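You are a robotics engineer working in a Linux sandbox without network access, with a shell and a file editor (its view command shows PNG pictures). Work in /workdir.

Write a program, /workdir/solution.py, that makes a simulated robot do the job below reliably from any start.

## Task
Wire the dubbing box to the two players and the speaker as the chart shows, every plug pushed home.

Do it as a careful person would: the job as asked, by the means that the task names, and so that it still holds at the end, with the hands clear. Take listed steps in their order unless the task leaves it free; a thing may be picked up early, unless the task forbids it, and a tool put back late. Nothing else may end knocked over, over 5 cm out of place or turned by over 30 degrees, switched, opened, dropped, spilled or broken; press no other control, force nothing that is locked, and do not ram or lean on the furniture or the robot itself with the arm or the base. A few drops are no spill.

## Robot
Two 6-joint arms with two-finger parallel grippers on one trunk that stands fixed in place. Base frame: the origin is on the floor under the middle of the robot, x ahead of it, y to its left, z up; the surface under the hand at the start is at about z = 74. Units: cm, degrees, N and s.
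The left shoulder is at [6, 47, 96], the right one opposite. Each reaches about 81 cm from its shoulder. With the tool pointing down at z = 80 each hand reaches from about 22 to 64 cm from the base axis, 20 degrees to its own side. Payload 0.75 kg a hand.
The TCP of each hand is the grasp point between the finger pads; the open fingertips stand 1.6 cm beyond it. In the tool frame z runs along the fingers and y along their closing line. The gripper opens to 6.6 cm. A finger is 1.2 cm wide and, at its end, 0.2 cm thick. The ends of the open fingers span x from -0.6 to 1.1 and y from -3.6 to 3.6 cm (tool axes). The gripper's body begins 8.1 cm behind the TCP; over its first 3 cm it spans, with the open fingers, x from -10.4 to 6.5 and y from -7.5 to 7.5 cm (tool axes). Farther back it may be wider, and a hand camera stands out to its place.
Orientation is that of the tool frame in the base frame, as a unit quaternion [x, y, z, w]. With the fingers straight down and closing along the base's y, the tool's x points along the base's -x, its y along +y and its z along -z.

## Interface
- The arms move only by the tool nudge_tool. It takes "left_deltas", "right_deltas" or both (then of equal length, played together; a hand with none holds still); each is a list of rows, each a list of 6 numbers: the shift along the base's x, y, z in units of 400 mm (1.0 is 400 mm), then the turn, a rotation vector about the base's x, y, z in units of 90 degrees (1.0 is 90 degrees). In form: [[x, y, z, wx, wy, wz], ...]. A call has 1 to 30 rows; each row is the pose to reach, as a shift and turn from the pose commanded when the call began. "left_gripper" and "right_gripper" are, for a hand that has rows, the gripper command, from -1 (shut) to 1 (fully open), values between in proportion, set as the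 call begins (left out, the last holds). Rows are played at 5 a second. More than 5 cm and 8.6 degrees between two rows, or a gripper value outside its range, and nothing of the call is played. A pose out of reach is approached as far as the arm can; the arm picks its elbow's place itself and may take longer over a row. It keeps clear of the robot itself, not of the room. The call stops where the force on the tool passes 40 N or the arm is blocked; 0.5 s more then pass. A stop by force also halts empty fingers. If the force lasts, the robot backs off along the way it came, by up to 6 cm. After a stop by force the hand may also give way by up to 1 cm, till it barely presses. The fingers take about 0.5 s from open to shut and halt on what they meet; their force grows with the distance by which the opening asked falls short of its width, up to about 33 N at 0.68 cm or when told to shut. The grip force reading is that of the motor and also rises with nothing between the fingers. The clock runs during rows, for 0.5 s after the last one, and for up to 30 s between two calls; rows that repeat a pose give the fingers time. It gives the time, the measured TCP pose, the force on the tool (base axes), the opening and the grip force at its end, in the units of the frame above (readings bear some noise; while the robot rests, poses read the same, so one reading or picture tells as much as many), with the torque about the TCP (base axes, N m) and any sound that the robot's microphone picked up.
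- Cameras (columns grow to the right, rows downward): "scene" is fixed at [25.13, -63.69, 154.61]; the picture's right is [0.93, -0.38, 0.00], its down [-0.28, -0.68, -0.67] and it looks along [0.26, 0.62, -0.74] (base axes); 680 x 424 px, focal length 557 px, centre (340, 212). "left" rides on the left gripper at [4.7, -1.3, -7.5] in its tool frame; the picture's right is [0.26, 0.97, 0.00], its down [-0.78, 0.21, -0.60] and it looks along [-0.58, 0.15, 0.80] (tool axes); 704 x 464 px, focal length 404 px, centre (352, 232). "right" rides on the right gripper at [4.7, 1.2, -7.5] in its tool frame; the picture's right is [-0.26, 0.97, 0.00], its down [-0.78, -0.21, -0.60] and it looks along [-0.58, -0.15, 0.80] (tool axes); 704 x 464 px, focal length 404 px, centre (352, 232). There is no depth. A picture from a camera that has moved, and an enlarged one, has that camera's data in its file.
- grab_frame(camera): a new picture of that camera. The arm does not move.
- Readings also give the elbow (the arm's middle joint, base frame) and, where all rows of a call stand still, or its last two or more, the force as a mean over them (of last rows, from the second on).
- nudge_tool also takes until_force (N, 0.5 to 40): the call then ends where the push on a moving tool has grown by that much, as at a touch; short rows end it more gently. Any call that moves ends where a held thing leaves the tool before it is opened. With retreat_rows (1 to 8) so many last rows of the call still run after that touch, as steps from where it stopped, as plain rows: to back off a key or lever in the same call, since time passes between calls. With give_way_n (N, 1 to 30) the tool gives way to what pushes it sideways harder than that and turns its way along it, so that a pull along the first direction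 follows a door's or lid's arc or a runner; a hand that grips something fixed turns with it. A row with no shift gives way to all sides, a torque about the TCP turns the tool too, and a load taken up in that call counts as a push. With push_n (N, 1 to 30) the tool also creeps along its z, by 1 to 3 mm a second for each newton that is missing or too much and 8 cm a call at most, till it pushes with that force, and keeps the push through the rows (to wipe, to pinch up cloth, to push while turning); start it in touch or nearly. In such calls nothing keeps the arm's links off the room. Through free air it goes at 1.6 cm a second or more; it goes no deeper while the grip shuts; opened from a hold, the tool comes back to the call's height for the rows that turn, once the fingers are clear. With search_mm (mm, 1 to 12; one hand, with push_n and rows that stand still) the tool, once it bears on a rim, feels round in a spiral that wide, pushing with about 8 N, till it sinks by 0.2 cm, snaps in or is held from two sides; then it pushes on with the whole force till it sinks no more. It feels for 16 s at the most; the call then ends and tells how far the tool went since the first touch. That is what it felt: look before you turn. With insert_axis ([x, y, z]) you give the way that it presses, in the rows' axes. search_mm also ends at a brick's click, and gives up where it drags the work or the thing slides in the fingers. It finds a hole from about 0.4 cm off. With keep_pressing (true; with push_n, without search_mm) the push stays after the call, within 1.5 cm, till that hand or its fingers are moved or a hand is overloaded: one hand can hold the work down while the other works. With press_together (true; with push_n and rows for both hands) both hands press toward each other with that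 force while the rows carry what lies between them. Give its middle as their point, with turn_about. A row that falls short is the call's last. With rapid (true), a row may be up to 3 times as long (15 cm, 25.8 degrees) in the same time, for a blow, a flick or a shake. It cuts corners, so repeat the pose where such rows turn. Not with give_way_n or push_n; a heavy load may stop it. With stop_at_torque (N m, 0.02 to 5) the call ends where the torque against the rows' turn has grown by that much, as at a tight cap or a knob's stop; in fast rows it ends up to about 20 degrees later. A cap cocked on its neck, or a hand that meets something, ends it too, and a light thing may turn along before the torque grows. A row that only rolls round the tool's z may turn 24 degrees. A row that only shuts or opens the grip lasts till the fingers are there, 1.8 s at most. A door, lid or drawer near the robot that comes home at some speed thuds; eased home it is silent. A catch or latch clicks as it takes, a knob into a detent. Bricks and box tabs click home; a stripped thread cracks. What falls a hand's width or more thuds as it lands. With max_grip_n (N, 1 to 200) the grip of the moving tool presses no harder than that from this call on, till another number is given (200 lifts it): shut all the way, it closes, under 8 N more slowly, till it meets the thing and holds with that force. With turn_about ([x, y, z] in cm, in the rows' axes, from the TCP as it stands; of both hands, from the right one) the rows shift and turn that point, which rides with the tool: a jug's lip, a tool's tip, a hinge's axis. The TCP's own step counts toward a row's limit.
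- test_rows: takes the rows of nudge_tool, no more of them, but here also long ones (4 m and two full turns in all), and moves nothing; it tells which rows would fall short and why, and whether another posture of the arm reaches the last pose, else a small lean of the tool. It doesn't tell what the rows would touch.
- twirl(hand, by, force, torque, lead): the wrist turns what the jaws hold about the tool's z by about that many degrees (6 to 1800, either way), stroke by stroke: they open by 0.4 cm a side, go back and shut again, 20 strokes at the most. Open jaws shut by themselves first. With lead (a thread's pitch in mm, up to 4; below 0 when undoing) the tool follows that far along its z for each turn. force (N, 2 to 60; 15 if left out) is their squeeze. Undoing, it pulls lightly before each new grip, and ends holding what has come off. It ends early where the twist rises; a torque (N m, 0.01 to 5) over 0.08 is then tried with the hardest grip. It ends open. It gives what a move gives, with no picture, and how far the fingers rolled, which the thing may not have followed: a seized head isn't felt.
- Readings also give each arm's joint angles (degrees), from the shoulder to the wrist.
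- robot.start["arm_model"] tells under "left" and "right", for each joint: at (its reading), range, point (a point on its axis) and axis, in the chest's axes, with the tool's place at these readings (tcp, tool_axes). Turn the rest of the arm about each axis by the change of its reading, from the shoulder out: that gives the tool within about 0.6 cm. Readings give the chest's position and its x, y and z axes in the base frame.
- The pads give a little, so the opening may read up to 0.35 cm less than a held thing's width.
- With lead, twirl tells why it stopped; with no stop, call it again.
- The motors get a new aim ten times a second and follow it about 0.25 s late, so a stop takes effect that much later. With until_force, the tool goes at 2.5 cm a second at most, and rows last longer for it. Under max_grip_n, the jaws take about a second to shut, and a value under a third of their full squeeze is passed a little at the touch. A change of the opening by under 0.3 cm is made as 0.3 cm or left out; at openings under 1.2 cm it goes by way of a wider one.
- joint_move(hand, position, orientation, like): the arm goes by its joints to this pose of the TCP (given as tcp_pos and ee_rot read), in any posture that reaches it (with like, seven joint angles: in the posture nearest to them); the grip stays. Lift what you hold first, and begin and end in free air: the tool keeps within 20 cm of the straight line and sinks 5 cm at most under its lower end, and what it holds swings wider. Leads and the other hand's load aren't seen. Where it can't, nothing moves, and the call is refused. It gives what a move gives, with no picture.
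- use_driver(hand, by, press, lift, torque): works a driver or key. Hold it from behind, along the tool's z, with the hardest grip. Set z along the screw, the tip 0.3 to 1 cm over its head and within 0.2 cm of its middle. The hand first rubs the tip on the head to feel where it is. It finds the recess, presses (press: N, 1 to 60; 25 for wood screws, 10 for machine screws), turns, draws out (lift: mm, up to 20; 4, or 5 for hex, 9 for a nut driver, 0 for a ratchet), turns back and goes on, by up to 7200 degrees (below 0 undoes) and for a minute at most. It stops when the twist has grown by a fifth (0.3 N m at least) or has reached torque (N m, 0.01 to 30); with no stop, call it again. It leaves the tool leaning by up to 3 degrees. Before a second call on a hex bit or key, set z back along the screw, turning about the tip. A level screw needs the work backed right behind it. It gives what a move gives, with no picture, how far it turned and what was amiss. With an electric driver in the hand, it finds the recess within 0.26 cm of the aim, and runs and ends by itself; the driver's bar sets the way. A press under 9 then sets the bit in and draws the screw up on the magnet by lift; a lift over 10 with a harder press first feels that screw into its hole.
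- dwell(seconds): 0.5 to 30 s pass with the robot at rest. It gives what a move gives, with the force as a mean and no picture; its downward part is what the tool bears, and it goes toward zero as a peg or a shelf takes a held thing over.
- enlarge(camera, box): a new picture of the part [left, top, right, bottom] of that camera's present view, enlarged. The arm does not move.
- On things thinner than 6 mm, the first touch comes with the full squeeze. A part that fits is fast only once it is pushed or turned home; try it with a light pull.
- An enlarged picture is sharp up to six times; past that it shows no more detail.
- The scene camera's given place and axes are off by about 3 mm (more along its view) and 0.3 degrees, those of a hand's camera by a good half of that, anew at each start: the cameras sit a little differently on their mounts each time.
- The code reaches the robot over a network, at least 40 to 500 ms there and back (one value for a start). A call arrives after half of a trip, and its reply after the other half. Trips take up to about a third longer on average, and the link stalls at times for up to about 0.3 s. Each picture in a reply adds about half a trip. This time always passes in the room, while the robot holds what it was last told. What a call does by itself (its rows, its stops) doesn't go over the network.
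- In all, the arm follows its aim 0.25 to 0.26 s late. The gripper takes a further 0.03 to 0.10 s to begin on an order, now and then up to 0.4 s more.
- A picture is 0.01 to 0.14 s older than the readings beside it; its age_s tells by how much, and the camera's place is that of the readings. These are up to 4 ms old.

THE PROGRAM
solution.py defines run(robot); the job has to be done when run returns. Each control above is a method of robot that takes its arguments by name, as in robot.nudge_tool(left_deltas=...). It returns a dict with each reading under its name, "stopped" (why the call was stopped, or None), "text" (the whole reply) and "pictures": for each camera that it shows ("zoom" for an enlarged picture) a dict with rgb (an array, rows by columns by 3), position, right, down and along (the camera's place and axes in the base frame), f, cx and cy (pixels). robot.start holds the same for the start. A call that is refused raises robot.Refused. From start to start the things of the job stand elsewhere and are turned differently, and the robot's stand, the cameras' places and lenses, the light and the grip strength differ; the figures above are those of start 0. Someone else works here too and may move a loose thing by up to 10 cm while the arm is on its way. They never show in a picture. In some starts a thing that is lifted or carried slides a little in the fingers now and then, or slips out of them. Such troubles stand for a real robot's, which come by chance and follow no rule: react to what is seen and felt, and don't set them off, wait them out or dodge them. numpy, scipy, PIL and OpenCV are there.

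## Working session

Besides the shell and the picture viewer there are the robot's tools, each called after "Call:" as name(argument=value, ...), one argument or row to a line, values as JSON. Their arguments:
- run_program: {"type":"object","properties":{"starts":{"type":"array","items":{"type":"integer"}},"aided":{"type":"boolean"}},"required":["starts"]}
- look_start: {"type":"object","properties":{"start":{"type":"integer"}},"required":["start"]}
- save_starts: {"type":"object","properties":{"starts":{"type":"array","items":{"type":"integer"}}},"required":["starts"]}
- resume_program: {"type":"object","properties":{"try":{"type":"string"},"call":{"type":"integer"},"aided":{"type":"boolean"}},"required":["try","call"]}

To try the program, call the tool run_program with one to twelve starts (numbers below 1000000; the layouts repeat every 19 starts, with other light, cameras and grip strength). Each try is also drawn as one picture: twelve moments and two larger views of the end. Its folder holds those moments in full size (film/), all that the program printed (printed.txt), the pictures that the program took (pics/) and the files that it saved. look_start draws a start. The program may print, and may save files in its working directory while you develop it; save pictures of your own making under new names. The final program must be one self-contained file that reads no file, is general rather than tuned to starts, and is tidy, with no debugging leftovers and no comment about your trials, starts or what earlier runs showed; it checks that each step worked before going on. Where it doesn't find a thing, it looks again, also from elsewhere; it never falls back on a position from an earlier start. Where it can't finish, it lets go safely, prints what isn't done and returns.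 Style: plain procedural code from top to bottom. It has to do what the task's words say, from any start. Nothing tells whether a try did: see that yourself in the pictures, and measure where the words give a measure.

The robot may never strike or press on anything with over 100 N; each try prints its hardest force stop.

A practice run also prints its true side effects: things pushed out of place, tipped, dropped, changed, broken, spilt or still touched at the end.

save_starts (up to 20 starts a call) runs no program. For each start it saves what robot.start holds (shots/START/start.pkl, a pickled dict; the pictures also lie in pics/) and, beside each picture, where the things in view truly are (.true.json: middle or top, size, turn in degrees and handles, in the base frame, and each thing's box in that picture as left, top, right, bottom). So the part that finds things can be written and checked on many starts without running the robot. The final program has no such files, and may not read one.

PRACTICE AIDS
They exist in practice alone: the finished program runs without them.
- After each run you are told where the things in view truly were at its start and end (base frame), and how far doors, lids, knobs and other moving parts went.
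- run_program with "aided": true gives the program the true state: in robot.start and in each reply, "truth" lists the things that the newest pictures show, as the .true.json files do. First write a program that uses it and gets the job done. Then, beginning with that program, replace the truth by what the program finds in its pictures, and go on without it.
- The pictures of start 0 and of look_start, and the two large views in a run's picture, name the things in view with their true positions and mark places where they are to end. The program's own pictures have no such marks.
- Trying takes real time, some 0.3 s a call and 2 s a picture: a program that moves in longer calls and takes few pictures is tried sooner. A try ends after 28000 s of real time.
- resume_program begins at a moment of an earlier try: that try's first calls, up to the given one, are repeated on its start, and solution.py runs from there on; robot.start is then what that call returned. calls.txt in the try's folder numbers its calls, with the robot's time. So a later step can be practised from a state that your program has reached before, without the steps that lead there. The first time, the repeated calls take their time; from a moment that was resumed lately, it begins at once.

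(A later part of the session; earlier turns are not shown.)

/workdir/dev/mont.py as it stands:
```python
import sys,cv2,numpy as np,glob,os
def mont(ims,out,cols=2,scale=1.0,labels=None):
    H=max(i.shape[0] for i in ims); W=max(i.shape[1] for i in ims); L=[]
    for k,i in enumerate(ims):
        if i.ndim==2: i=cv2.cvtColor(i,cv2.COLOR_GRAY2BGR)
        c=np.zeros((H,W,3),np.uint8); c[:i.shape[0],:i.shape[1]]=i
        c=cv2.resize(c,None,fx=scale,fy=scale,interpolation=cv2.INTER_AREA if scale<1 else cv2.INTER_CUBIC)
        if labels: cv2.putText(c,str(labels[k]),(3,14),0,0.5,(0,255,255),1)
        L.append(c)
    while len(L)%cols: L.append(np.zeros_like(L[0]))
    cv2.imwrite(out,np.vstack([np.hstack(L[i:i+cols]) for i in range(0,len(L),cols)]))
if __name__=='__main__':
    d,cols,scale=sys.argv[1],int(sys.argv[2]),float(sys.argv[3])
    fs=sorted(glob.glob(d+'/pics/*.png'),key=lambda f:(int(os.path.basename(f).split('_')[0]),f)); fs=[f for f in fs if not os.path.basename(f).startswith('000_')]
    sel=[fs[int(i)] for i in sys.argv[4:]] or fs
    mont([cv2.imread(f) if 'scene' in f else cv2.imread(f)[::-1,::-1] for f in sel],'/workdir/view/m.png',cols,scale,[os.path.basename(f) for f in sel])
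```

View /workdir/view/end_a.png

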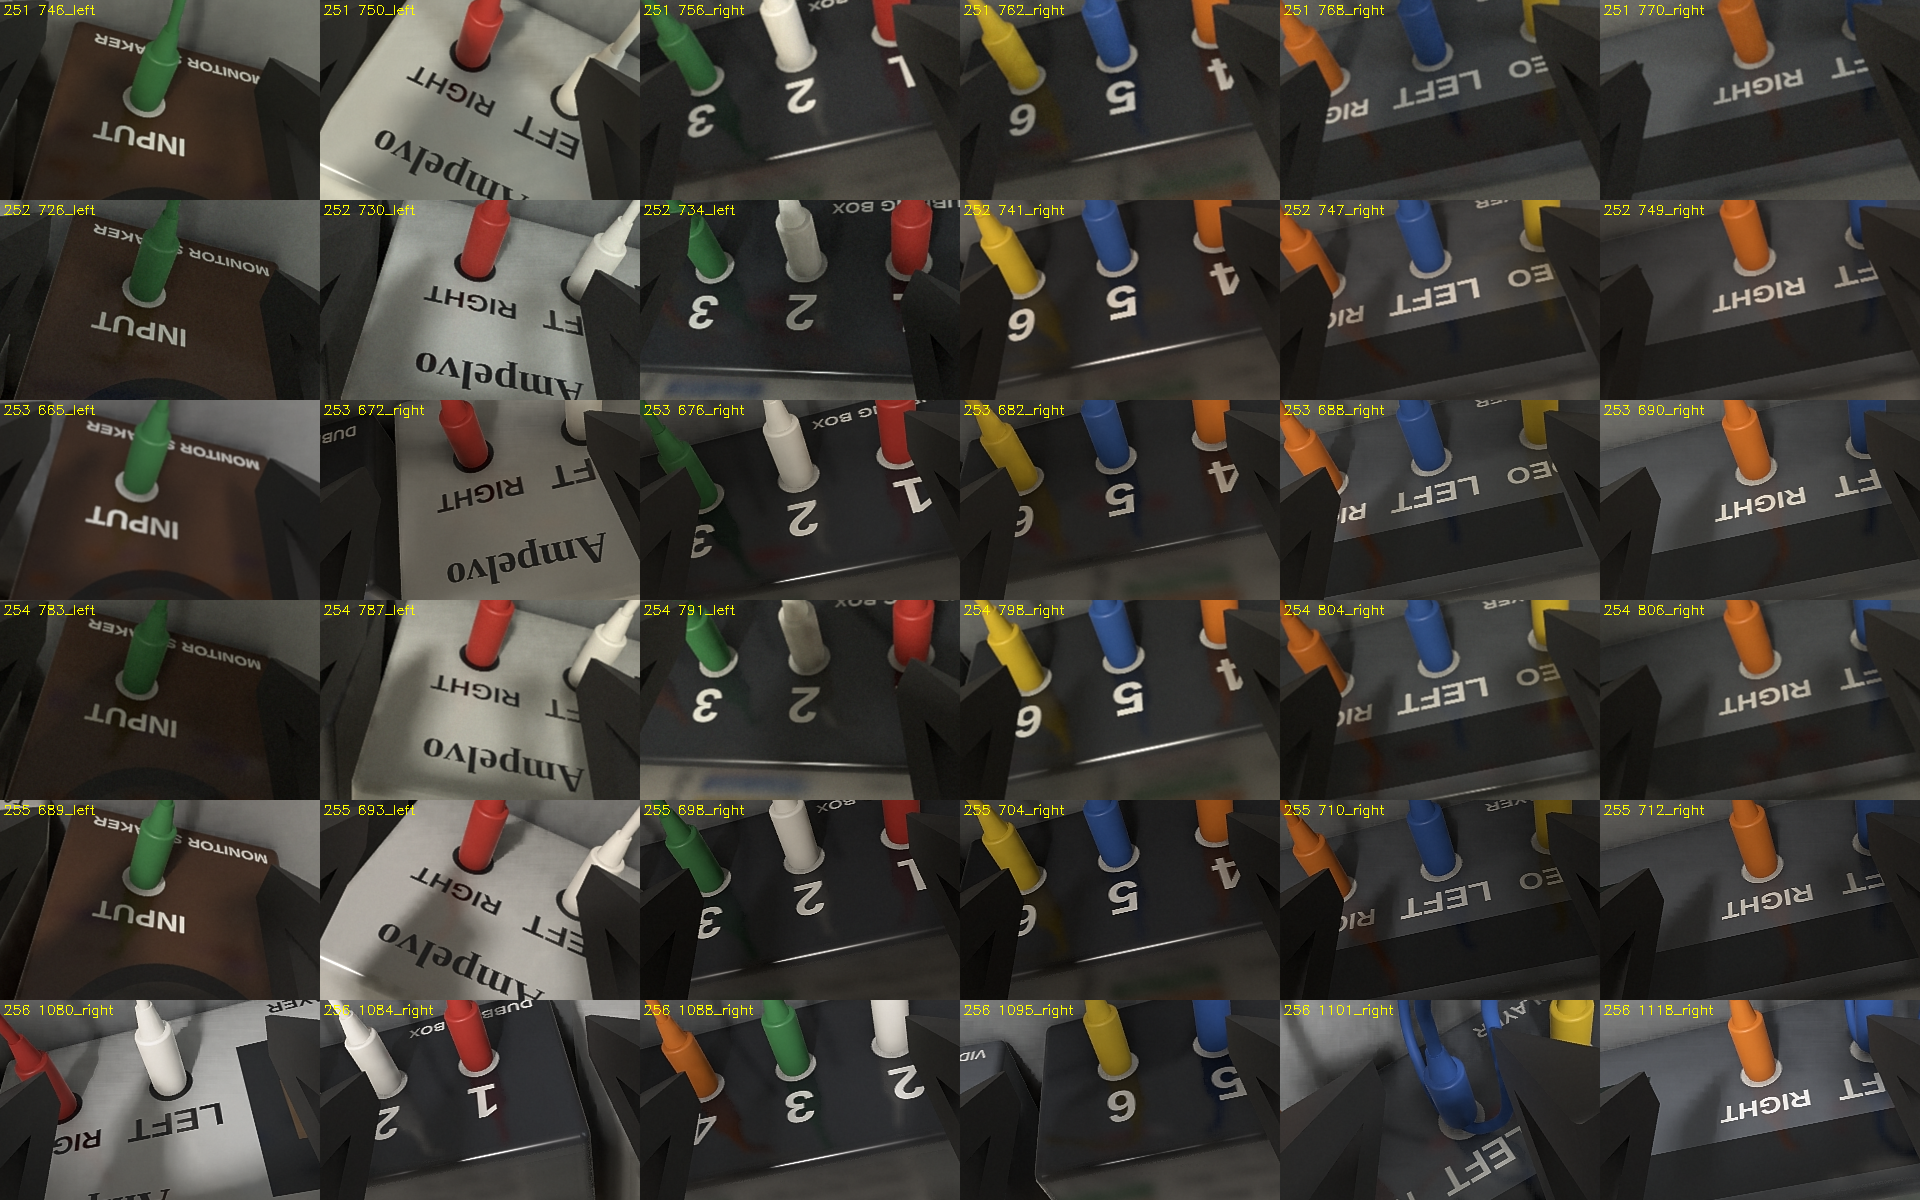

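View /workdir/view/end_b.png

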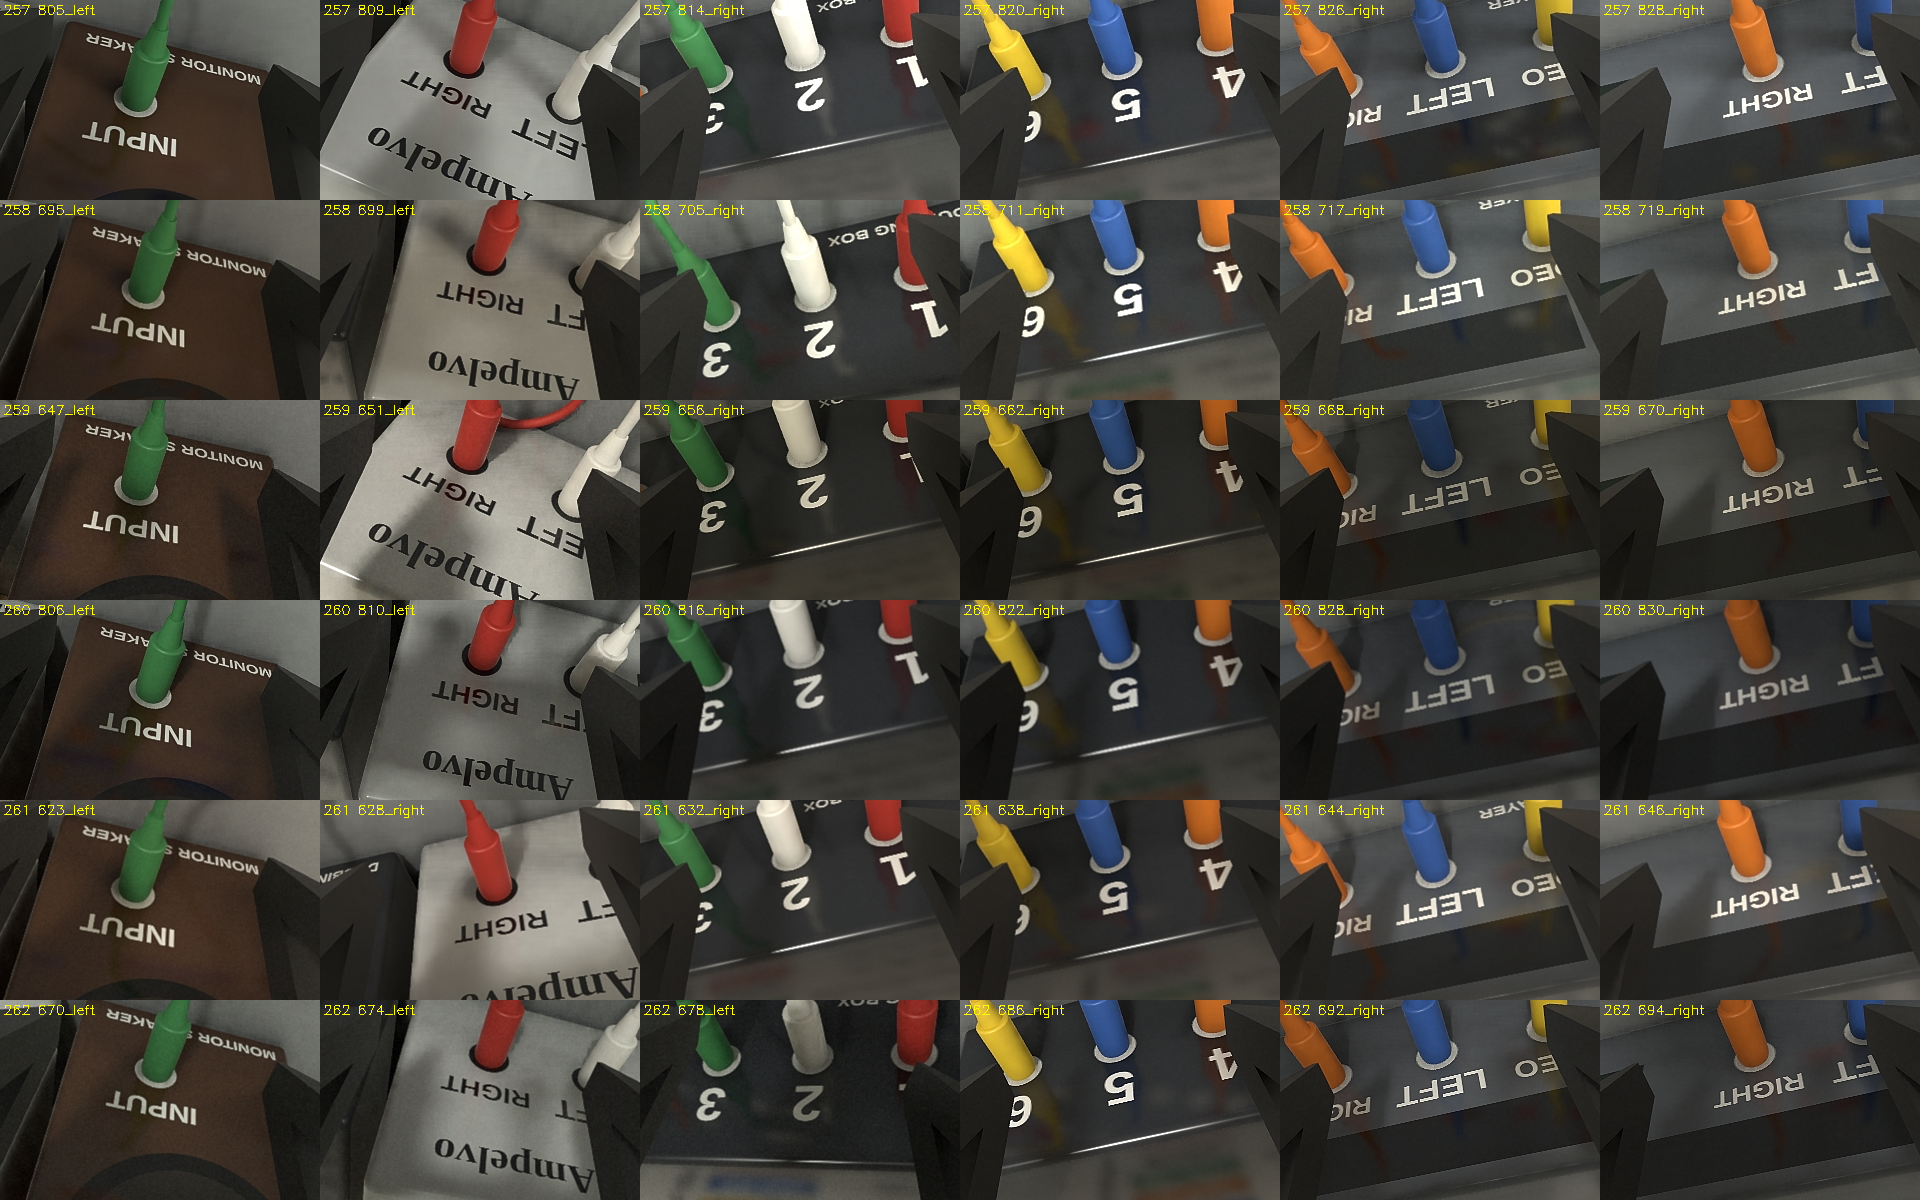

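```bash
cd /workdir && ls runs/040_start256/pics/*.png | xargs -n1 basename | sort -n | tail -90 | tr '\n' ' '; python3 - <<'E'
import cv2,numpy as np
d='runs/040_start256/pics/'
T=[]
for n in ('1097_right','1099_right','1101_right','1118_right'):
    im=cv2.imread(d+n+'.png'); cv2.putText(im,n,(3,14),0,0.5,(0,255,255),1); T.append(im)
cv2.imwrite('view/m.png',np.vstack([np.hstack(T[:2]),np.hstack(T[2:])]))
E
```

```text
791_left.png 803_left.png 806_right.png 808_right.png 810_right.png 812_right.png 814_right.png 816_right.png 818_right.png 820_right.png 822_right.png 824_right.png 826_right.png 835_right.png 837_right.png 844_right.png 846_right.png 853_right.png 855_right.png 862_right.png 865_left.png 868_right.png 870_right.png 872_right.png 874_right.png 876_right.png 878_right.png 881_right.png 883_right.png 885_right.png 887_right.png 889_right.png 896_right.png 898_right.png 914_right.png 916_right.png 923_right.png 925_right.png 933_right.png 936_left.png 939_right.png 941_right.png 943_right.png 945_right.png 947_right.png 949_right.png 951_right.png 953_right.png 955_right.png 957_right.png 959_right.png 966_right.png 968_right.png 976_right.png 978_right.png 986_right.png 988_right.png 995_right.png 998_left.png 1001_right.png 1003_right.png 1005_right.png 1007_right.png 1009_right.png 1011_right.png 1013_right.png 1015_right.png 1017_right.png 1019_right.png 1021_right.png 1028_right.png 1030_right.png 1038_right.png 1040_right.png 1056_right.png 1058_right.png 1074_right.png 1077_left.png 1080_right.png 1082_right.png 1084_right.png 1086_right.png 1088_right.png 1090_right.png 1093_right.png 1095_right.png 1097_right.png 1099_right.png 1101_right.png 1118_right.png 
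```

View /workdir/view/m.png

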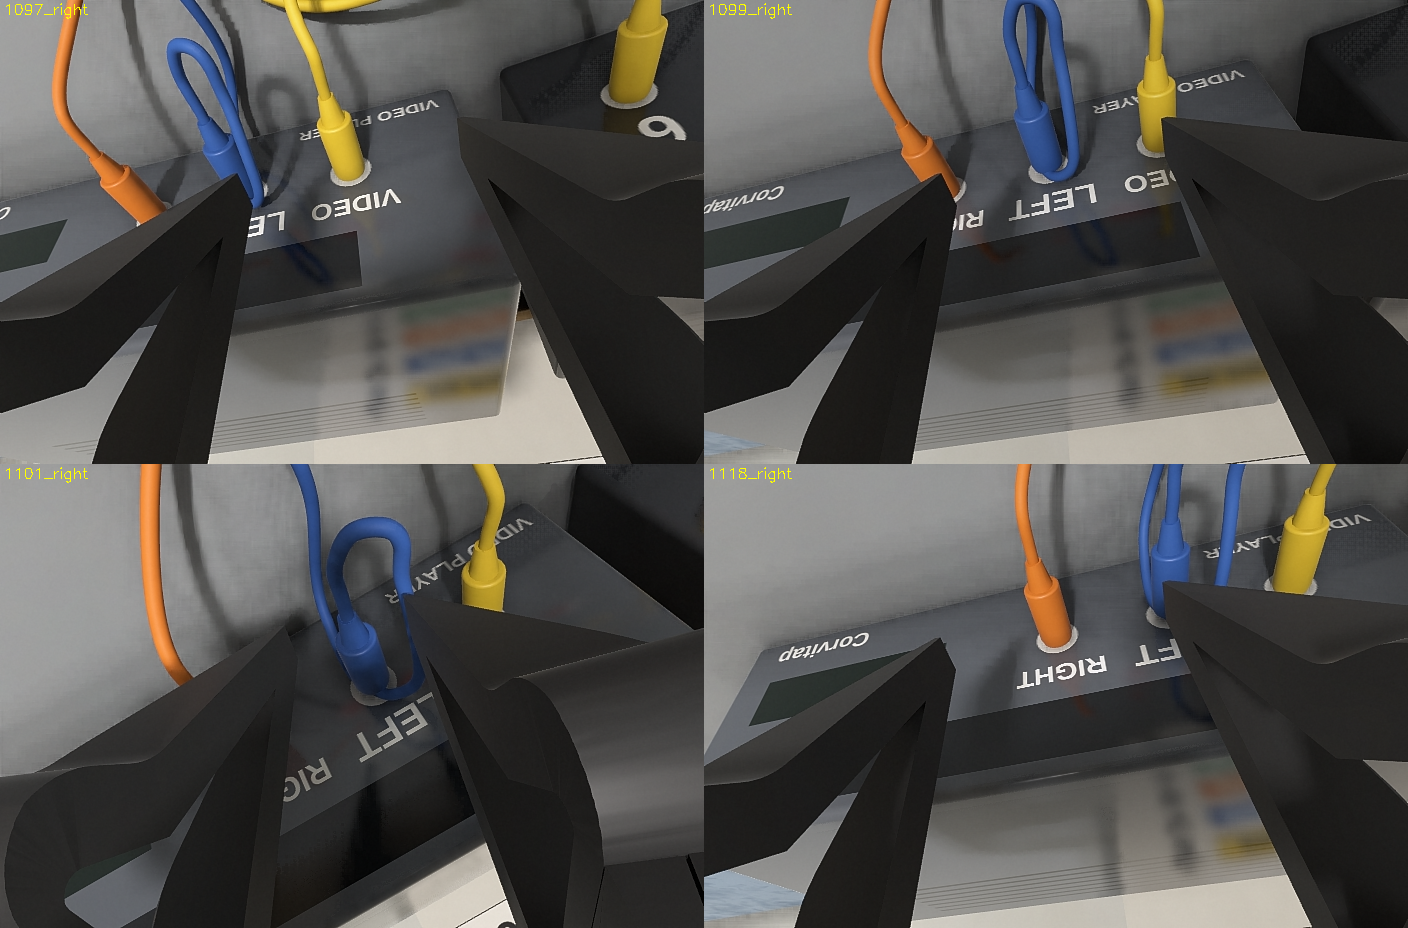

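```bash
cd /workdir && python3 - <<'E'
import re,glob,os
L=open('runs/040_start256/calls.txt').read().splitlines()
print([l for l in L if ('enlarge' in l) and 600<float(l.split()[1])<1000])
P=sorted(glob.glob('runs/040_start256/pics/*.png'), key=lambda p:int(os.path.basename(p).split('_')[0]))
print([os.path.basename(p)[:-4] for p in P if 380<int(os.path.basename(p).split('_')[0])<600])
E
```

```text
['336 637.0 s enlarge', '341 654.0 s enlarge', '342 654.7 s enlarge', '393 735.9 s enlarge', '398 749.6 s enlarge', '419 796.3 s enlarge', '424 808.5 s enlarge', '425 809.2 s enlarge', '438 828.6 s enlarge', '439 829.4 s enlarge', '539 992.7 s enlarge']
['383_zoom', '389_zoom', '390_zoom', '420_right', '422_right', '434_right', '436_right', '438_right', '443_zoom', '448_zoom', '457_right', '459_right', '461_right', '463_right', '470_zoom', '476_zoom', '477_zoom', '490_zoom', '491_zoom', '517_right', '519_right', '536_right', '538_right', '555_right', '557_right', '575_right', '577_right', '585_left', '587_left', '589_left', '595_zoom']
```

```bash
cd /workdir && python3 - <<'E'
import cv2,numpy as np
d='runs/040_start256/pics/'
T=[]
for n in ('457_right','461_right','463_right','470_zoom','476_zoom','477_zoom','490_zoom','517_right','519_right'):
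    im=cv2.resize(cv2.imread(d+n+'.png'),(528,348)); cv2.putText(im,n,(3,14),0,0.5,(0,255,255),1); T.append(im)
cv2.imwrite('view/m.png',np.vstack([np.hstack(T[:3]),np.hstack(T[3:6]),np.hstack(T[6:])]))
E
```

```text
(no output)
```

View /workdir/view/m.png

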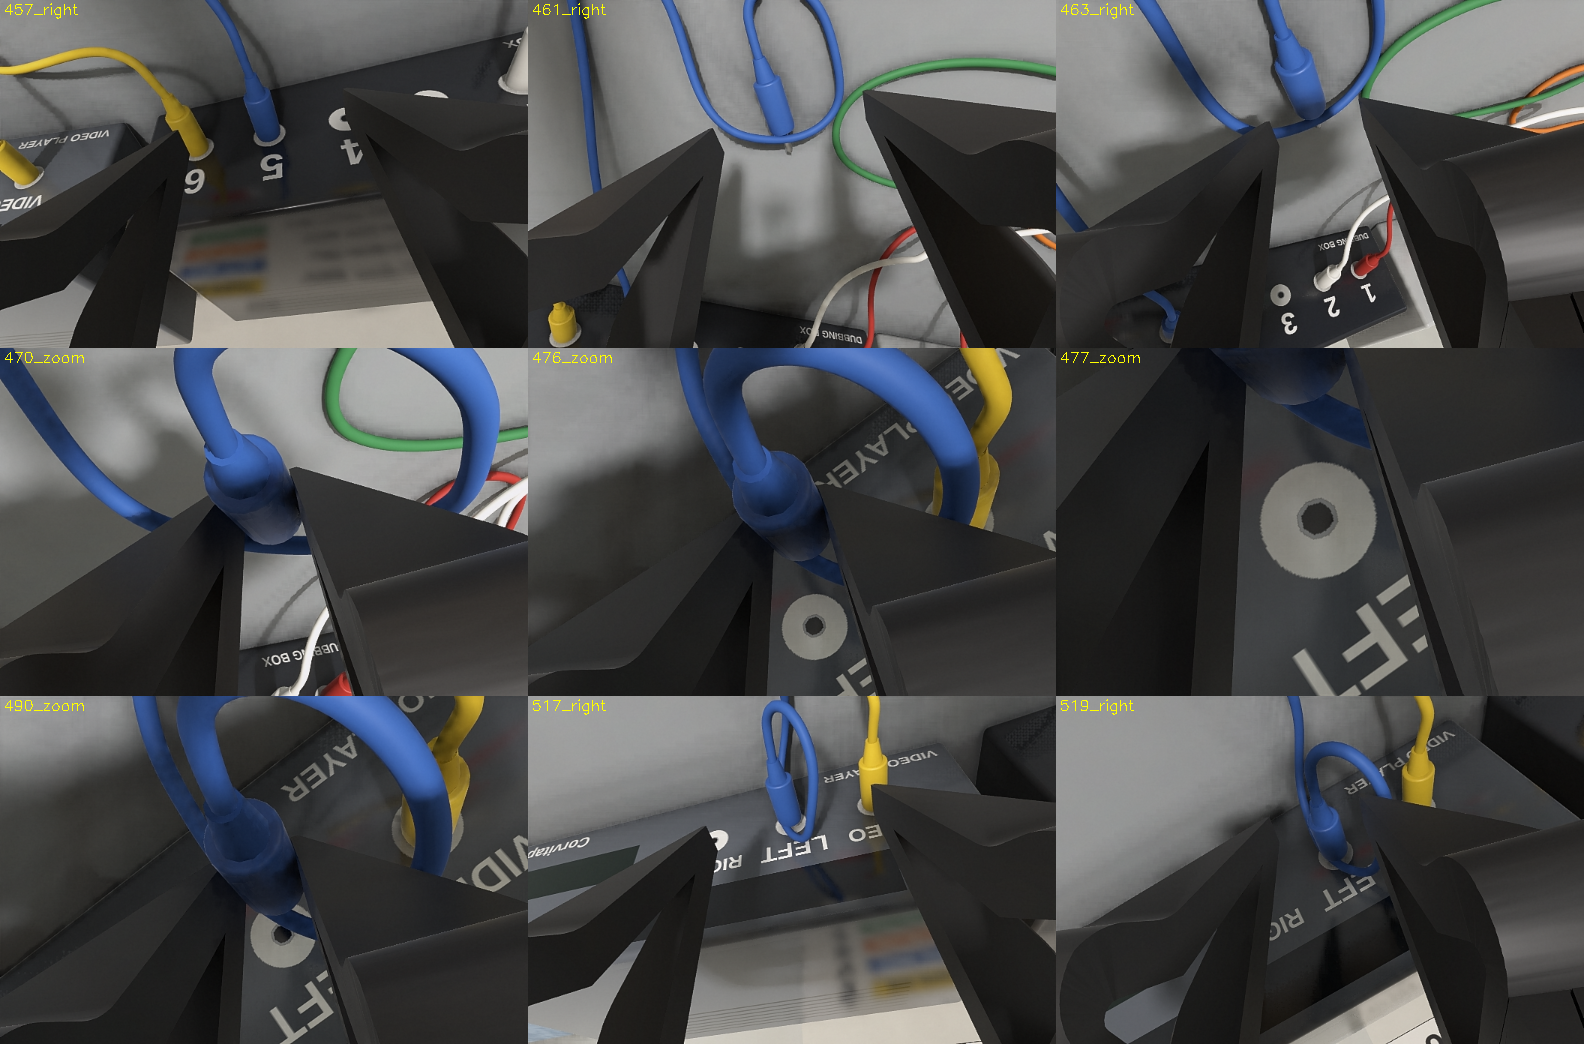

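```bash
cd /workdir && ls -t dev | head -40 | tr '\n' ' '; echo; sed -n 30,53p src/dbg.py; cat build.py; ls -t dev/exp* dev/x* 2>/dev/null | head -3; df -h /workdir | tail -1; nproc
```

```text
endcheck.py sol.py gain.py light.py sol_old.py vw.py e16.py e15.py t33.py e14.py e13.py t32.py mos.py t31.py e12.py ent2.py pat.py __pycache__ t30.py br.sh e11.py t18b.py crop.py sc.py e10.py t29.py e9.py t28.py t27.py ent.py t26.py cmd.py e8.py stray.pkl t25.py t24.py ld.py t23.py lagtau.npy t22.py 
    return wrapped
def SAVE(cell, name=None):
    robots = [a.pop("robot") for a in cell["arms"].values()]
    for v in cell["views"]: v.pop("rgb", None)
    pickle.dump(cell, open("cell_%s.pkl" % (name or _S["n"]), "wb"))
    for a, r in zip(cell["arms"].values(), robots): a["robot"] = r
def LOAD(robot, path):
    cell = pickle.load(open("/workdir/runs/" + path, "rb")); r = robot.dwell(seconds=0.5)
    for a in cell["arms"].values(): a["robot"] = robot; a["heard"] = set(); take_readings(a, r); a.setdefault("aim", a["read"])
    return cell
def TRUE(colour): return [t["centre"] for t in (_S["truth"] or []) if t["name"] == colour + " plug"] or ""
def START(): 
    import os; return int(os.getcwd().split("start")[-1].split("_")[0])

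def _guard(fn):
    def g(cell, *a):
        try: return fn(cell, *a)
        except Exception:
            print(traceback.format_exc(), file=_S["f"], flush=True)
            for arm in cell["arms"].values():
                if arm["held"]: let_go(arm)
    return g
wire_lead = _guard(wire_lead)
press_home = _guard(press_home)
import sys,glob,re
# python3 build.py [main-file|final]
parts=sorted(glob.glob('/workdir/src/p*.py')); txt=''.join(open(p).read() for p in parts)
arg=sys.argv[1] if len(sys.argv)>1 else None
dbg=open('/workdir/src/dbg.py').read()
open('/workdir/dev/sol.py','w').write(txt+dbg)
if arg=='final':
    open('/workdir/solution.py','w').write(''.join(l for l in txt.splitlines(True) if '#DBG' not in l).rstrip()+'\n')
elif arg=='dev': open('/workdir/solution.py','w').write(txt+dbg+'\nrun=logged(run)\n')
elif arg: open('/workdir/solution.py','w').write(txt+dbg+open(arg).read()+'\nrun=logged(run)\n')
/dev/vda        252G  7.4G   74G  10% /
2
```

```bash
cd /workdir; cat src/p3_room.py
```

```text
# ---------------------------------------------------------------- finding room to move

# The hand's outline: parts made of rectangular sections (z, least x, most x, half width) in the tool frame.
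FINGERS = np.array([[1.6, -0.3, 0.8, 0.25], [0, -0.9, 1.4, 1.1], [-3, -2.1, 2.5, 2.4], [-5.3, -2.8, 3.1, 2.9]])
HAND_PARTS = [[[-7.3, -2.5, 3.2, 7.6], [-9.8, -2.5, 3.2, 7.6]],
              [[-6.6, 4.0, 5.6, 2.6], [-9.0, 4.0, 6.5, 2.6]],
              [[-9.2, -10.4, -10.0, 2.3], [-10.7, -11.1, -6.4, 2.3], [-11.6, -11.5, 2.5, 2.5], [-13.4, -8.0, 3.0, 3.0]],
              [[-15.0, -3.8, 3.8, 3.8], [-23.0, -3.8, 3.8, 3.8]]]
PLATFORM_FRONT, PLATFORM_TOP = 17.3, 83.6           # the slab on which the arms stand
GRIP_POINT = np.array([0.25, 0.0, 1.1])             # where a plug's axis passes between the fingertips
CRUISE_HEIGHT = 8.0


def hand_points(opening):
    points = []
    for part in [FINGERS + [0, 0, 0, opening / 2]] + HAND_PARTS:
        for first, last in zip(part, part[1:]):
            for z, low, high, half in np.linspace(first, last, 4):
                for y in np.linspace(-half, half, int(half) + 2):
                    points += [(low, y, z), (high, y, z)]
                points += [((low + high) / 2, half, z), ((low + high) / 2, -half, z)]
    return np.array(points)


def outside(*gaps):
    """Distance from a block, given the distances from its faces; negative inside it."""
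    gaps = np.array(np.broadcast_arrays(*gaps))
    return np.linalg.norm(np.maximum(gaps, 0), axis=0) + np.minimum(gaps.max(0), 0)


def room_from_robot(arm, points):
    out = np.linalg.norm(points[..., :2] - arm["shoulder"][:2], axis=-1)
    above = points[..., 2] - PLATFORM_TOP
    return np.min([outside(points[..., 0] - PLATFORM_FRONT, above), outside(out - 11, above - 4),
                   outside(out - 8.5, above - 35)], 0)


def room_from_units(cell, points):
    """Distance of points from the units and from the plugs that sit in them."""
    gaps = []
    for owner, (x, y, heading) in enumerate(cell["units"]):
        into, along, up = np.moveaxis((points - [x, y, cell["table"]]) @ about(2, heading), -1, 0)
        beside = np.maximum(along - UNIT_LEFT[owner], UNIT_RIGHT[owner] - along)
        gaps.append(outside(-into, beside, up - UNIT_HEIGHT[owner]))
        for k in cell["plugged"]:
            if SOCKET_UNIT[k] == owner:
                gaps.append(outside(-into - 3.5, np.hypot(along - SOCKET_PLACE[k], up - SOCKET_HEIGHT) - 0.55))
    return np.min(gaps, 0)


def room(cell, arm, postures, points):
    """The least distance of these points of the tool from anything solid, for each posture."""
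    true, read = (p[..., None, :] + points @ np.swapaxes(axes, -1, -2)
                  for p, axes in (forward(arm, postures), forward(arm, postures - arm["error"][:6])))
    return np.min([room_from_units(cell, true), room_from_robot(arm, true), room_from_robot(arm, read)], (0, -1))


def awkwardness(cell, arm, p, axes, points=None, margin=0.4):
    """What speaks against a tool pose: a stretched arm, a straight wrist, little room. Infinite if it can't be had."""
    q = inverse(arm, p, axes)
    if np.any(q < JOINT_LOW) or np.any(q > JOINT_HIGH):
        return np.inf
    cost = np.sum(np.maximum(1 - np.minimum(q - JOINT_LOW, JOINT_HIGH - q) / np.radians([15, 5, 18, 15, 16, 15]), 0) ** 2)
    if points is None:
        return 2 * cost
    spare = room(cell, arm, q, points) - margin
    return 2 * cost + 2 * max(1 - spare / 0.8, 0) ** 2 if spare > 0 else np.inf


def place_tcp(arm, postures, places):
    """Change the postures' three big joints so that the TCP comes to these places."""
    q = np.array(postures, float)
    for _ in range(8):
        p = forward(arm, q[:, None] + 1e-4 * np.eye(4, 6, -1))[0]
        slopes = (p[:, 1:] - p[:, :1]) / 1e-4
        step = np.linalg.solve(slopes @ slopes.transpose(0, 2, 1) + 4 * np.eye(3), slopes @ (places - p[:, 0])[..., None])
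        q[:, :3] += np.clip(step[..., 0], -0.3, 0.3)
        q[:, 2] = np.maximum(q[:, 2], JOINT_LOW[2] - 0.1)
    return q


def raised(arm, q, place):
    """The posture with the TCP at another place. The tool keeps its axes if the arm reaches so, else the wrist yields."""
    upright = np.clip(q + wrap(inverse(arm, place, forward(arm, q)[1]) - q), JOINT_LOW + 0.1, JOINT_HIGH - 0.1)
    if upright[2] > JOINT_LOW[2] + 0.2:
        return place_tcp(arm, [upright], place)[0]
    swing, _, _, twist, most, spin = upright
    postures = place_tcp(arm, [[swing, 0, np.pi / 2 - bend / 3, twist, bend, spin] for bend in np.linspace(most, 0.5, 6)], place)
    return next((posture for posture in postures if posture[2] > JOINT_LOW[2] + 0.15), postures[-1])


def route(arm, stops, step):
    """Postures from stop to stop: the TCP goes straight and the wrist's joints turn evenly."""
    path = [stops[0]]
    for first, last in zip(stops, stops[1:]):
        ends = forward(arm, np.array([first, last]))[0]
        count = int(np.ceil(max(np.linalg.norm(ends[1] - ends[0]) / step, np.abs(last - first).max() / 0.125) - 0.02))
        if count:
            path += list(place_tcp(arm, np.linspace(first, last, count + 1), np.linspace(*ends, count + 1))[1:])
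    return np.array(path + [stops[-1]] * (len(path) == 1))


def travel(cell, arm, p, axes, opening):
    """Bring the tool to a pose by a way that keeps clear of everything, with the other arm out of the way."""
    for other in cell["arms"].values():
        if other is not arm and not other["parked"] and not park(cell, other):
            return False
    arm["parked"] = False
    return go_round(cell, arm, p, axes, opening)


def go_round(cell, arm, p, axes, opening, tops=None, **options):
    """Go up, across and down to a pose; tops are the least high places at which the way across begins and ends."""
    ends = np.array([joints(arm), inverse(arm, p, axes)])
    places = forward(arm, ends)[0]
    points = hand_points(max(arm["opening"], opening or 0))
    if arm["held"]:
        points = np.vstack([points, arm["held"]["middle"] + PIN_TIP * arm["held"]["axis"]])
    at_ends = np.minimum(room(cell, arm, ends, points), 2.0) - 0.2
    cruise = cell["table"] + CRUISE_HEIGHT * (np.linalg.norm((places[1] - places[0])[:2]) > 7)
    ways = []
    for lift, back in sorted(product((0, 4, 8, 13, 20), (0, 3, 7, 12)), key=lambda way: 1.3 * way[0] + way[1]):
        via = np.array(places if tops is None else tops)
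        via[:, 2] = np.maximum(via[:, 2], cruise + lift)
        via[:, 0] += np.clip(middle_line(cell) - via[:, 0], -back, back)
        stops = [ends[0], raised(arm, ends[0], via[0]), raised(arm, ends[1], via[1]), ends[1]]
        path = route(arm, stops, 2.5 if arm["opening"] < 1.6 else 3.8)
        gone = np.linalg.norm(forward(arm, path)[0][:, None] - places, axis=-1)
        wanted = np.minimum((at_ends + 0.15 * gone).min(1), 2.0)
        ways.append((np.min(room(cell, arm, path, points) - wanted), path))
        if ways[-1][0] > 0:
            break
    spare, path = max(ways, key=lambda way: way[0])
    if len(ways) > 1: D("   way", len(ways), lift, back, spare)  #DBG
    if spare < -1.5 or not follow(arm, path, opening=opening, **options):
        return False
    if np.linalg.norm(tool_pose(arm)[0] - p) > 2:
        D("   off", tool_pose(arm)[0] - p)  #DBG
        move(arm, (p, axes))
    return np.linalg.norm(tool_pose(arm)[0] - p) < 2.5


def park(cell, arm):
    arm["parked"] = go_round(cell, arm, *parking_pose(arm), None)
    return arm["parked"]


def parking_pose(arm):
    return arm["shoulder"] + [22, -7 * arm["side"], 6], tool_frame(0, 0)


def middle_line(cell):
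    """The x half way between the robot's platform and the units."""
    return (PLATFORM_FRONT + cell["units"][2, 0]) / 2


def vantage(cell, arm, spot, distance, heading, lean, opening):
    """The tool pose, as near as may be to the one described, from which the spot shows between the fingers."""
    points, sight = hand_points(opening), unit([0.6, 0, 2.0] - arm["eye"])
    changes = np.array(list(product((0, 25, -25, 50, -50, 90, -90, 135, -135, 180), (0, 12, -12, 24, -24, 36, 48),
                                    (0, 15, -15, 30, -30), (0, 3, 7))))
    costs = np.abs(changes) @ [1 / 40, 1 / 20, 1 / 15, 1 / 5]
    for k in np.argsort(costs, kind="stable"):
        axes = tool_frame(*np.radians(changes[k, :3]) + [heading, lean, 0])
        eye = spot - (distance + changes[k, 3]) * axes @ sight
        p = eye - axes @ arm["eye"]
        if (axes @ sight)[2] < -0.6 and awkwardness(cell, arm, p, axes, points, 1.0) < 3:
            line = np.linspace(spot, eye, 12)[2:]
            if min(room_from_robot(arm, line).min(), room_from_units(cell, line).min()) > 0.3:
                return costs[k], p, axes
    return np.inf, None, None
```

```bash
cd /workdir && cat dev/ld.py; echo ------; cat dev/t25.py; echo ------; cat dev/e16.py; echo -----; cat runs/040_start256/pics/470_zoom.json | head -c 700; ls runs/039_start244 | head -40 | tr '\n' ' '
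```

```text
from sol import *
from mont import mont
import glob
class Rb: pass
def load(run,cellname=None):
    d=glob.glob('/workdir/runs/'+run)[0]
    st,log=pickle.load(open(d+'/log.pkl','rb'))
    cs=sorted(glob.glob(d+'/cell_*.pkl'),key=lambda f:int(f.split('_')[-1][:-4]))
    cell=pickle.load(open('/workdir/runs/'+cellname if cellname else cs[-1],'rb')); V={}; [a.setdefault('heard',set()) for a in cell['arms'].values()]
    for n,name,kw,e in log:
        if name=='keep': continue
        if 'left_tcp_pos' in e or 'right_tcp_pos' in e:
            for a in cell['arms'].values():
                if a['hand']+'_tcp_pos' in e: take_readings(a,e)
        if e['pictures'] and kw['camera']!='scene':
            p=dict(list(e['pictures'].values())[0]); jpg=p['rgb']
            v=make_view(cell['arms'][kw['camera']],p); v['jpg']=jpg; v['truth']=e.get('truth'); v['n']=n; V[n]=Lazy(v); del V[n]['rgb']
    return cell,V,log
class Lazy(dict):
    def __missing__(s,k):
        if k=='rgb': return np.ascontiguousarray(cv2.imdecode(s['jpg'],1)[:,:,::-1])
        raise KeyError(k)
------
import sys,re; sys.path.insert(0,'/workdir/dev')
from ld import *
def stray(cell,view,colour):
    p,axes=view['tool']; tip=p+axes@[0.7,0,1.8]; scale=view['f']/((tip-view['at'])@view['axes'][:,2])
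    near=np.linalg.norm(np.moveaxis(np.indices(view['rgb'].shape[:2])[::-1],0,-1)-project(view,tip),axis=-1)<1.5*scale
    r={c:cv2.distanceTransform(cv2.medianBlur((colour_share(cell,view,c)>.5).astype(np.uint8),5),cv2.DIST_L2,5)[near].max()/scale for c in CHART if c!=colour}
    c=max(r,key=r.get); return c,r[c]
out=[];tot=0
for run in sys.argv[1:]:
    cell,V,log=load(run); first=False
    for l in open(f'/workdir/runs/{run}/dbg.txt'):
        m=re.search(r'PLAN (\w+)',l)
        if m: col=m[1]; first=True
        m=re.search(r'^\[(\d+) \S+ +held',l)
        if m and first and int(m[1])<1300:
            v=V[int(m[1])]; v=dict(v,rgb=v['rgb']); c,r=stray(cell,v,col); tot+=1; first=False
            if r>0.08: out.append((r,'%s:%s %s %.2f h%.1f'%(run[9:],m[1],c,r,v['tool'][0][2]-cell['table']),cv2.resize(v['rgb'][60:460,150:550],(200,200),interpolation=cv2.INTER_AREA)))
    del V,log
out.sort(key=lambda o:-o[0]); print(tot,len(out),[round(float(o[0]),2) for o in out]); pickle.dump(out,open('/workdir/dev/stray.pkl','wb'))
im=np.zeros((800,1400,3),np.uint8)
for i,(r,t,a) in enumerate(out[:28]):
    cv2.putText(a,t,(2,12),0,.4,(255,255,0)); im[200*(i//7):200*(i//7+1),200*(i%7):200*(i%7+1)]=a
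cv2.imwrite('/workdir/view/m.png',im[:,:,::-1])
------

def run(robot):
    global TIME_LIMIT
    TIME_LIMIT = 700
    cell = {"arms": {hand: new_arm(robot, hand) for hand in HANDS}, "table": 74.0, "views": [], "plugged": {},
            "wiring": {colour: [SOCKET_NAME.index(name) for name in names] for colour, names in CHART.items()},
            "last seen": {colour: [] for colour in CHART}}
    survey(cell)
    look_over_table(cell)
    colour = {194: "orange"}.get(START(), "green")
    both = cell["wiring"][colour]
    cell["wiring"][colour] = both[:1] if START() in (190, 196) else both[1:]
    wire_lead(cell, colour, 0.0)
    k = cell["wiring"][colour][0]
    cell["wiring"][colour] = both
    rest = [j for j in both if j != k]
    plan = confirm(cell, plan_move(cell, find_plugs(cell, colour, 1, []), rest), rest)
    arm = plan["arm"]
    if pick_up(cell, arm, plan["plug"], *plan["grasp"]):
        y = np.clip(cell["sockets"][k][1], -22, 22)
        D("DROP", go_round(cell, arm, np.array([table_corner(cell)[0] - 2.2, y, 90]), tool_frame(-arm["side"] * np.pi / 2, 0.0), 0))
        grip(arm, 6)
        robot.dwell(seconds=2)
        let_go(arm)
    SAVE(cell, "dropped")
    for _ in range(3):
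        cell.update(tried=[], snags=0)
        plugs = find_plugs(cell, colour, 1, [])
        if plugs: break
        D("HAUL", haul_in(cell, colour))
    D("END", len(plugs))
-----
{"position": [31.07, -35.26, 84.5], "right": [-0.2848, 0.8812, 0.3773], "down": [0.522, -0.1875, 0.8321], "along": [0.8039, 0.4339, -0.4066], "f": 687.4, "cx": 362.2, "cy": 316.1, "age_s": 0.049}calls.txt cell_117.pkl cell_155.pkl cell_192.pkl cell_263.pkl cell_319.pkl cell_351.pkl cell_369.pkl cell_42.pkl cell_422.pkl cell_467.pkl cell_486.pkl cell_528.pkl cell_575.pkl cell_610.pkl cell_625.pkl cell_641.pkl cell_657.pkl cell_683.pkl cell_706.pkl cell_721.pkl cell_737.pkl cell_752.pkl cell_76.pkl cell_766.pkl cell_781.pkl cell_804.pkl cell_819.pkl cell_864.pkl cell_880.pkl cell_896.pkl cell_928.pkl cell_950.pkl cell_999.pkl dbg.txt film film.png log.pkl pics printed.txt 
```

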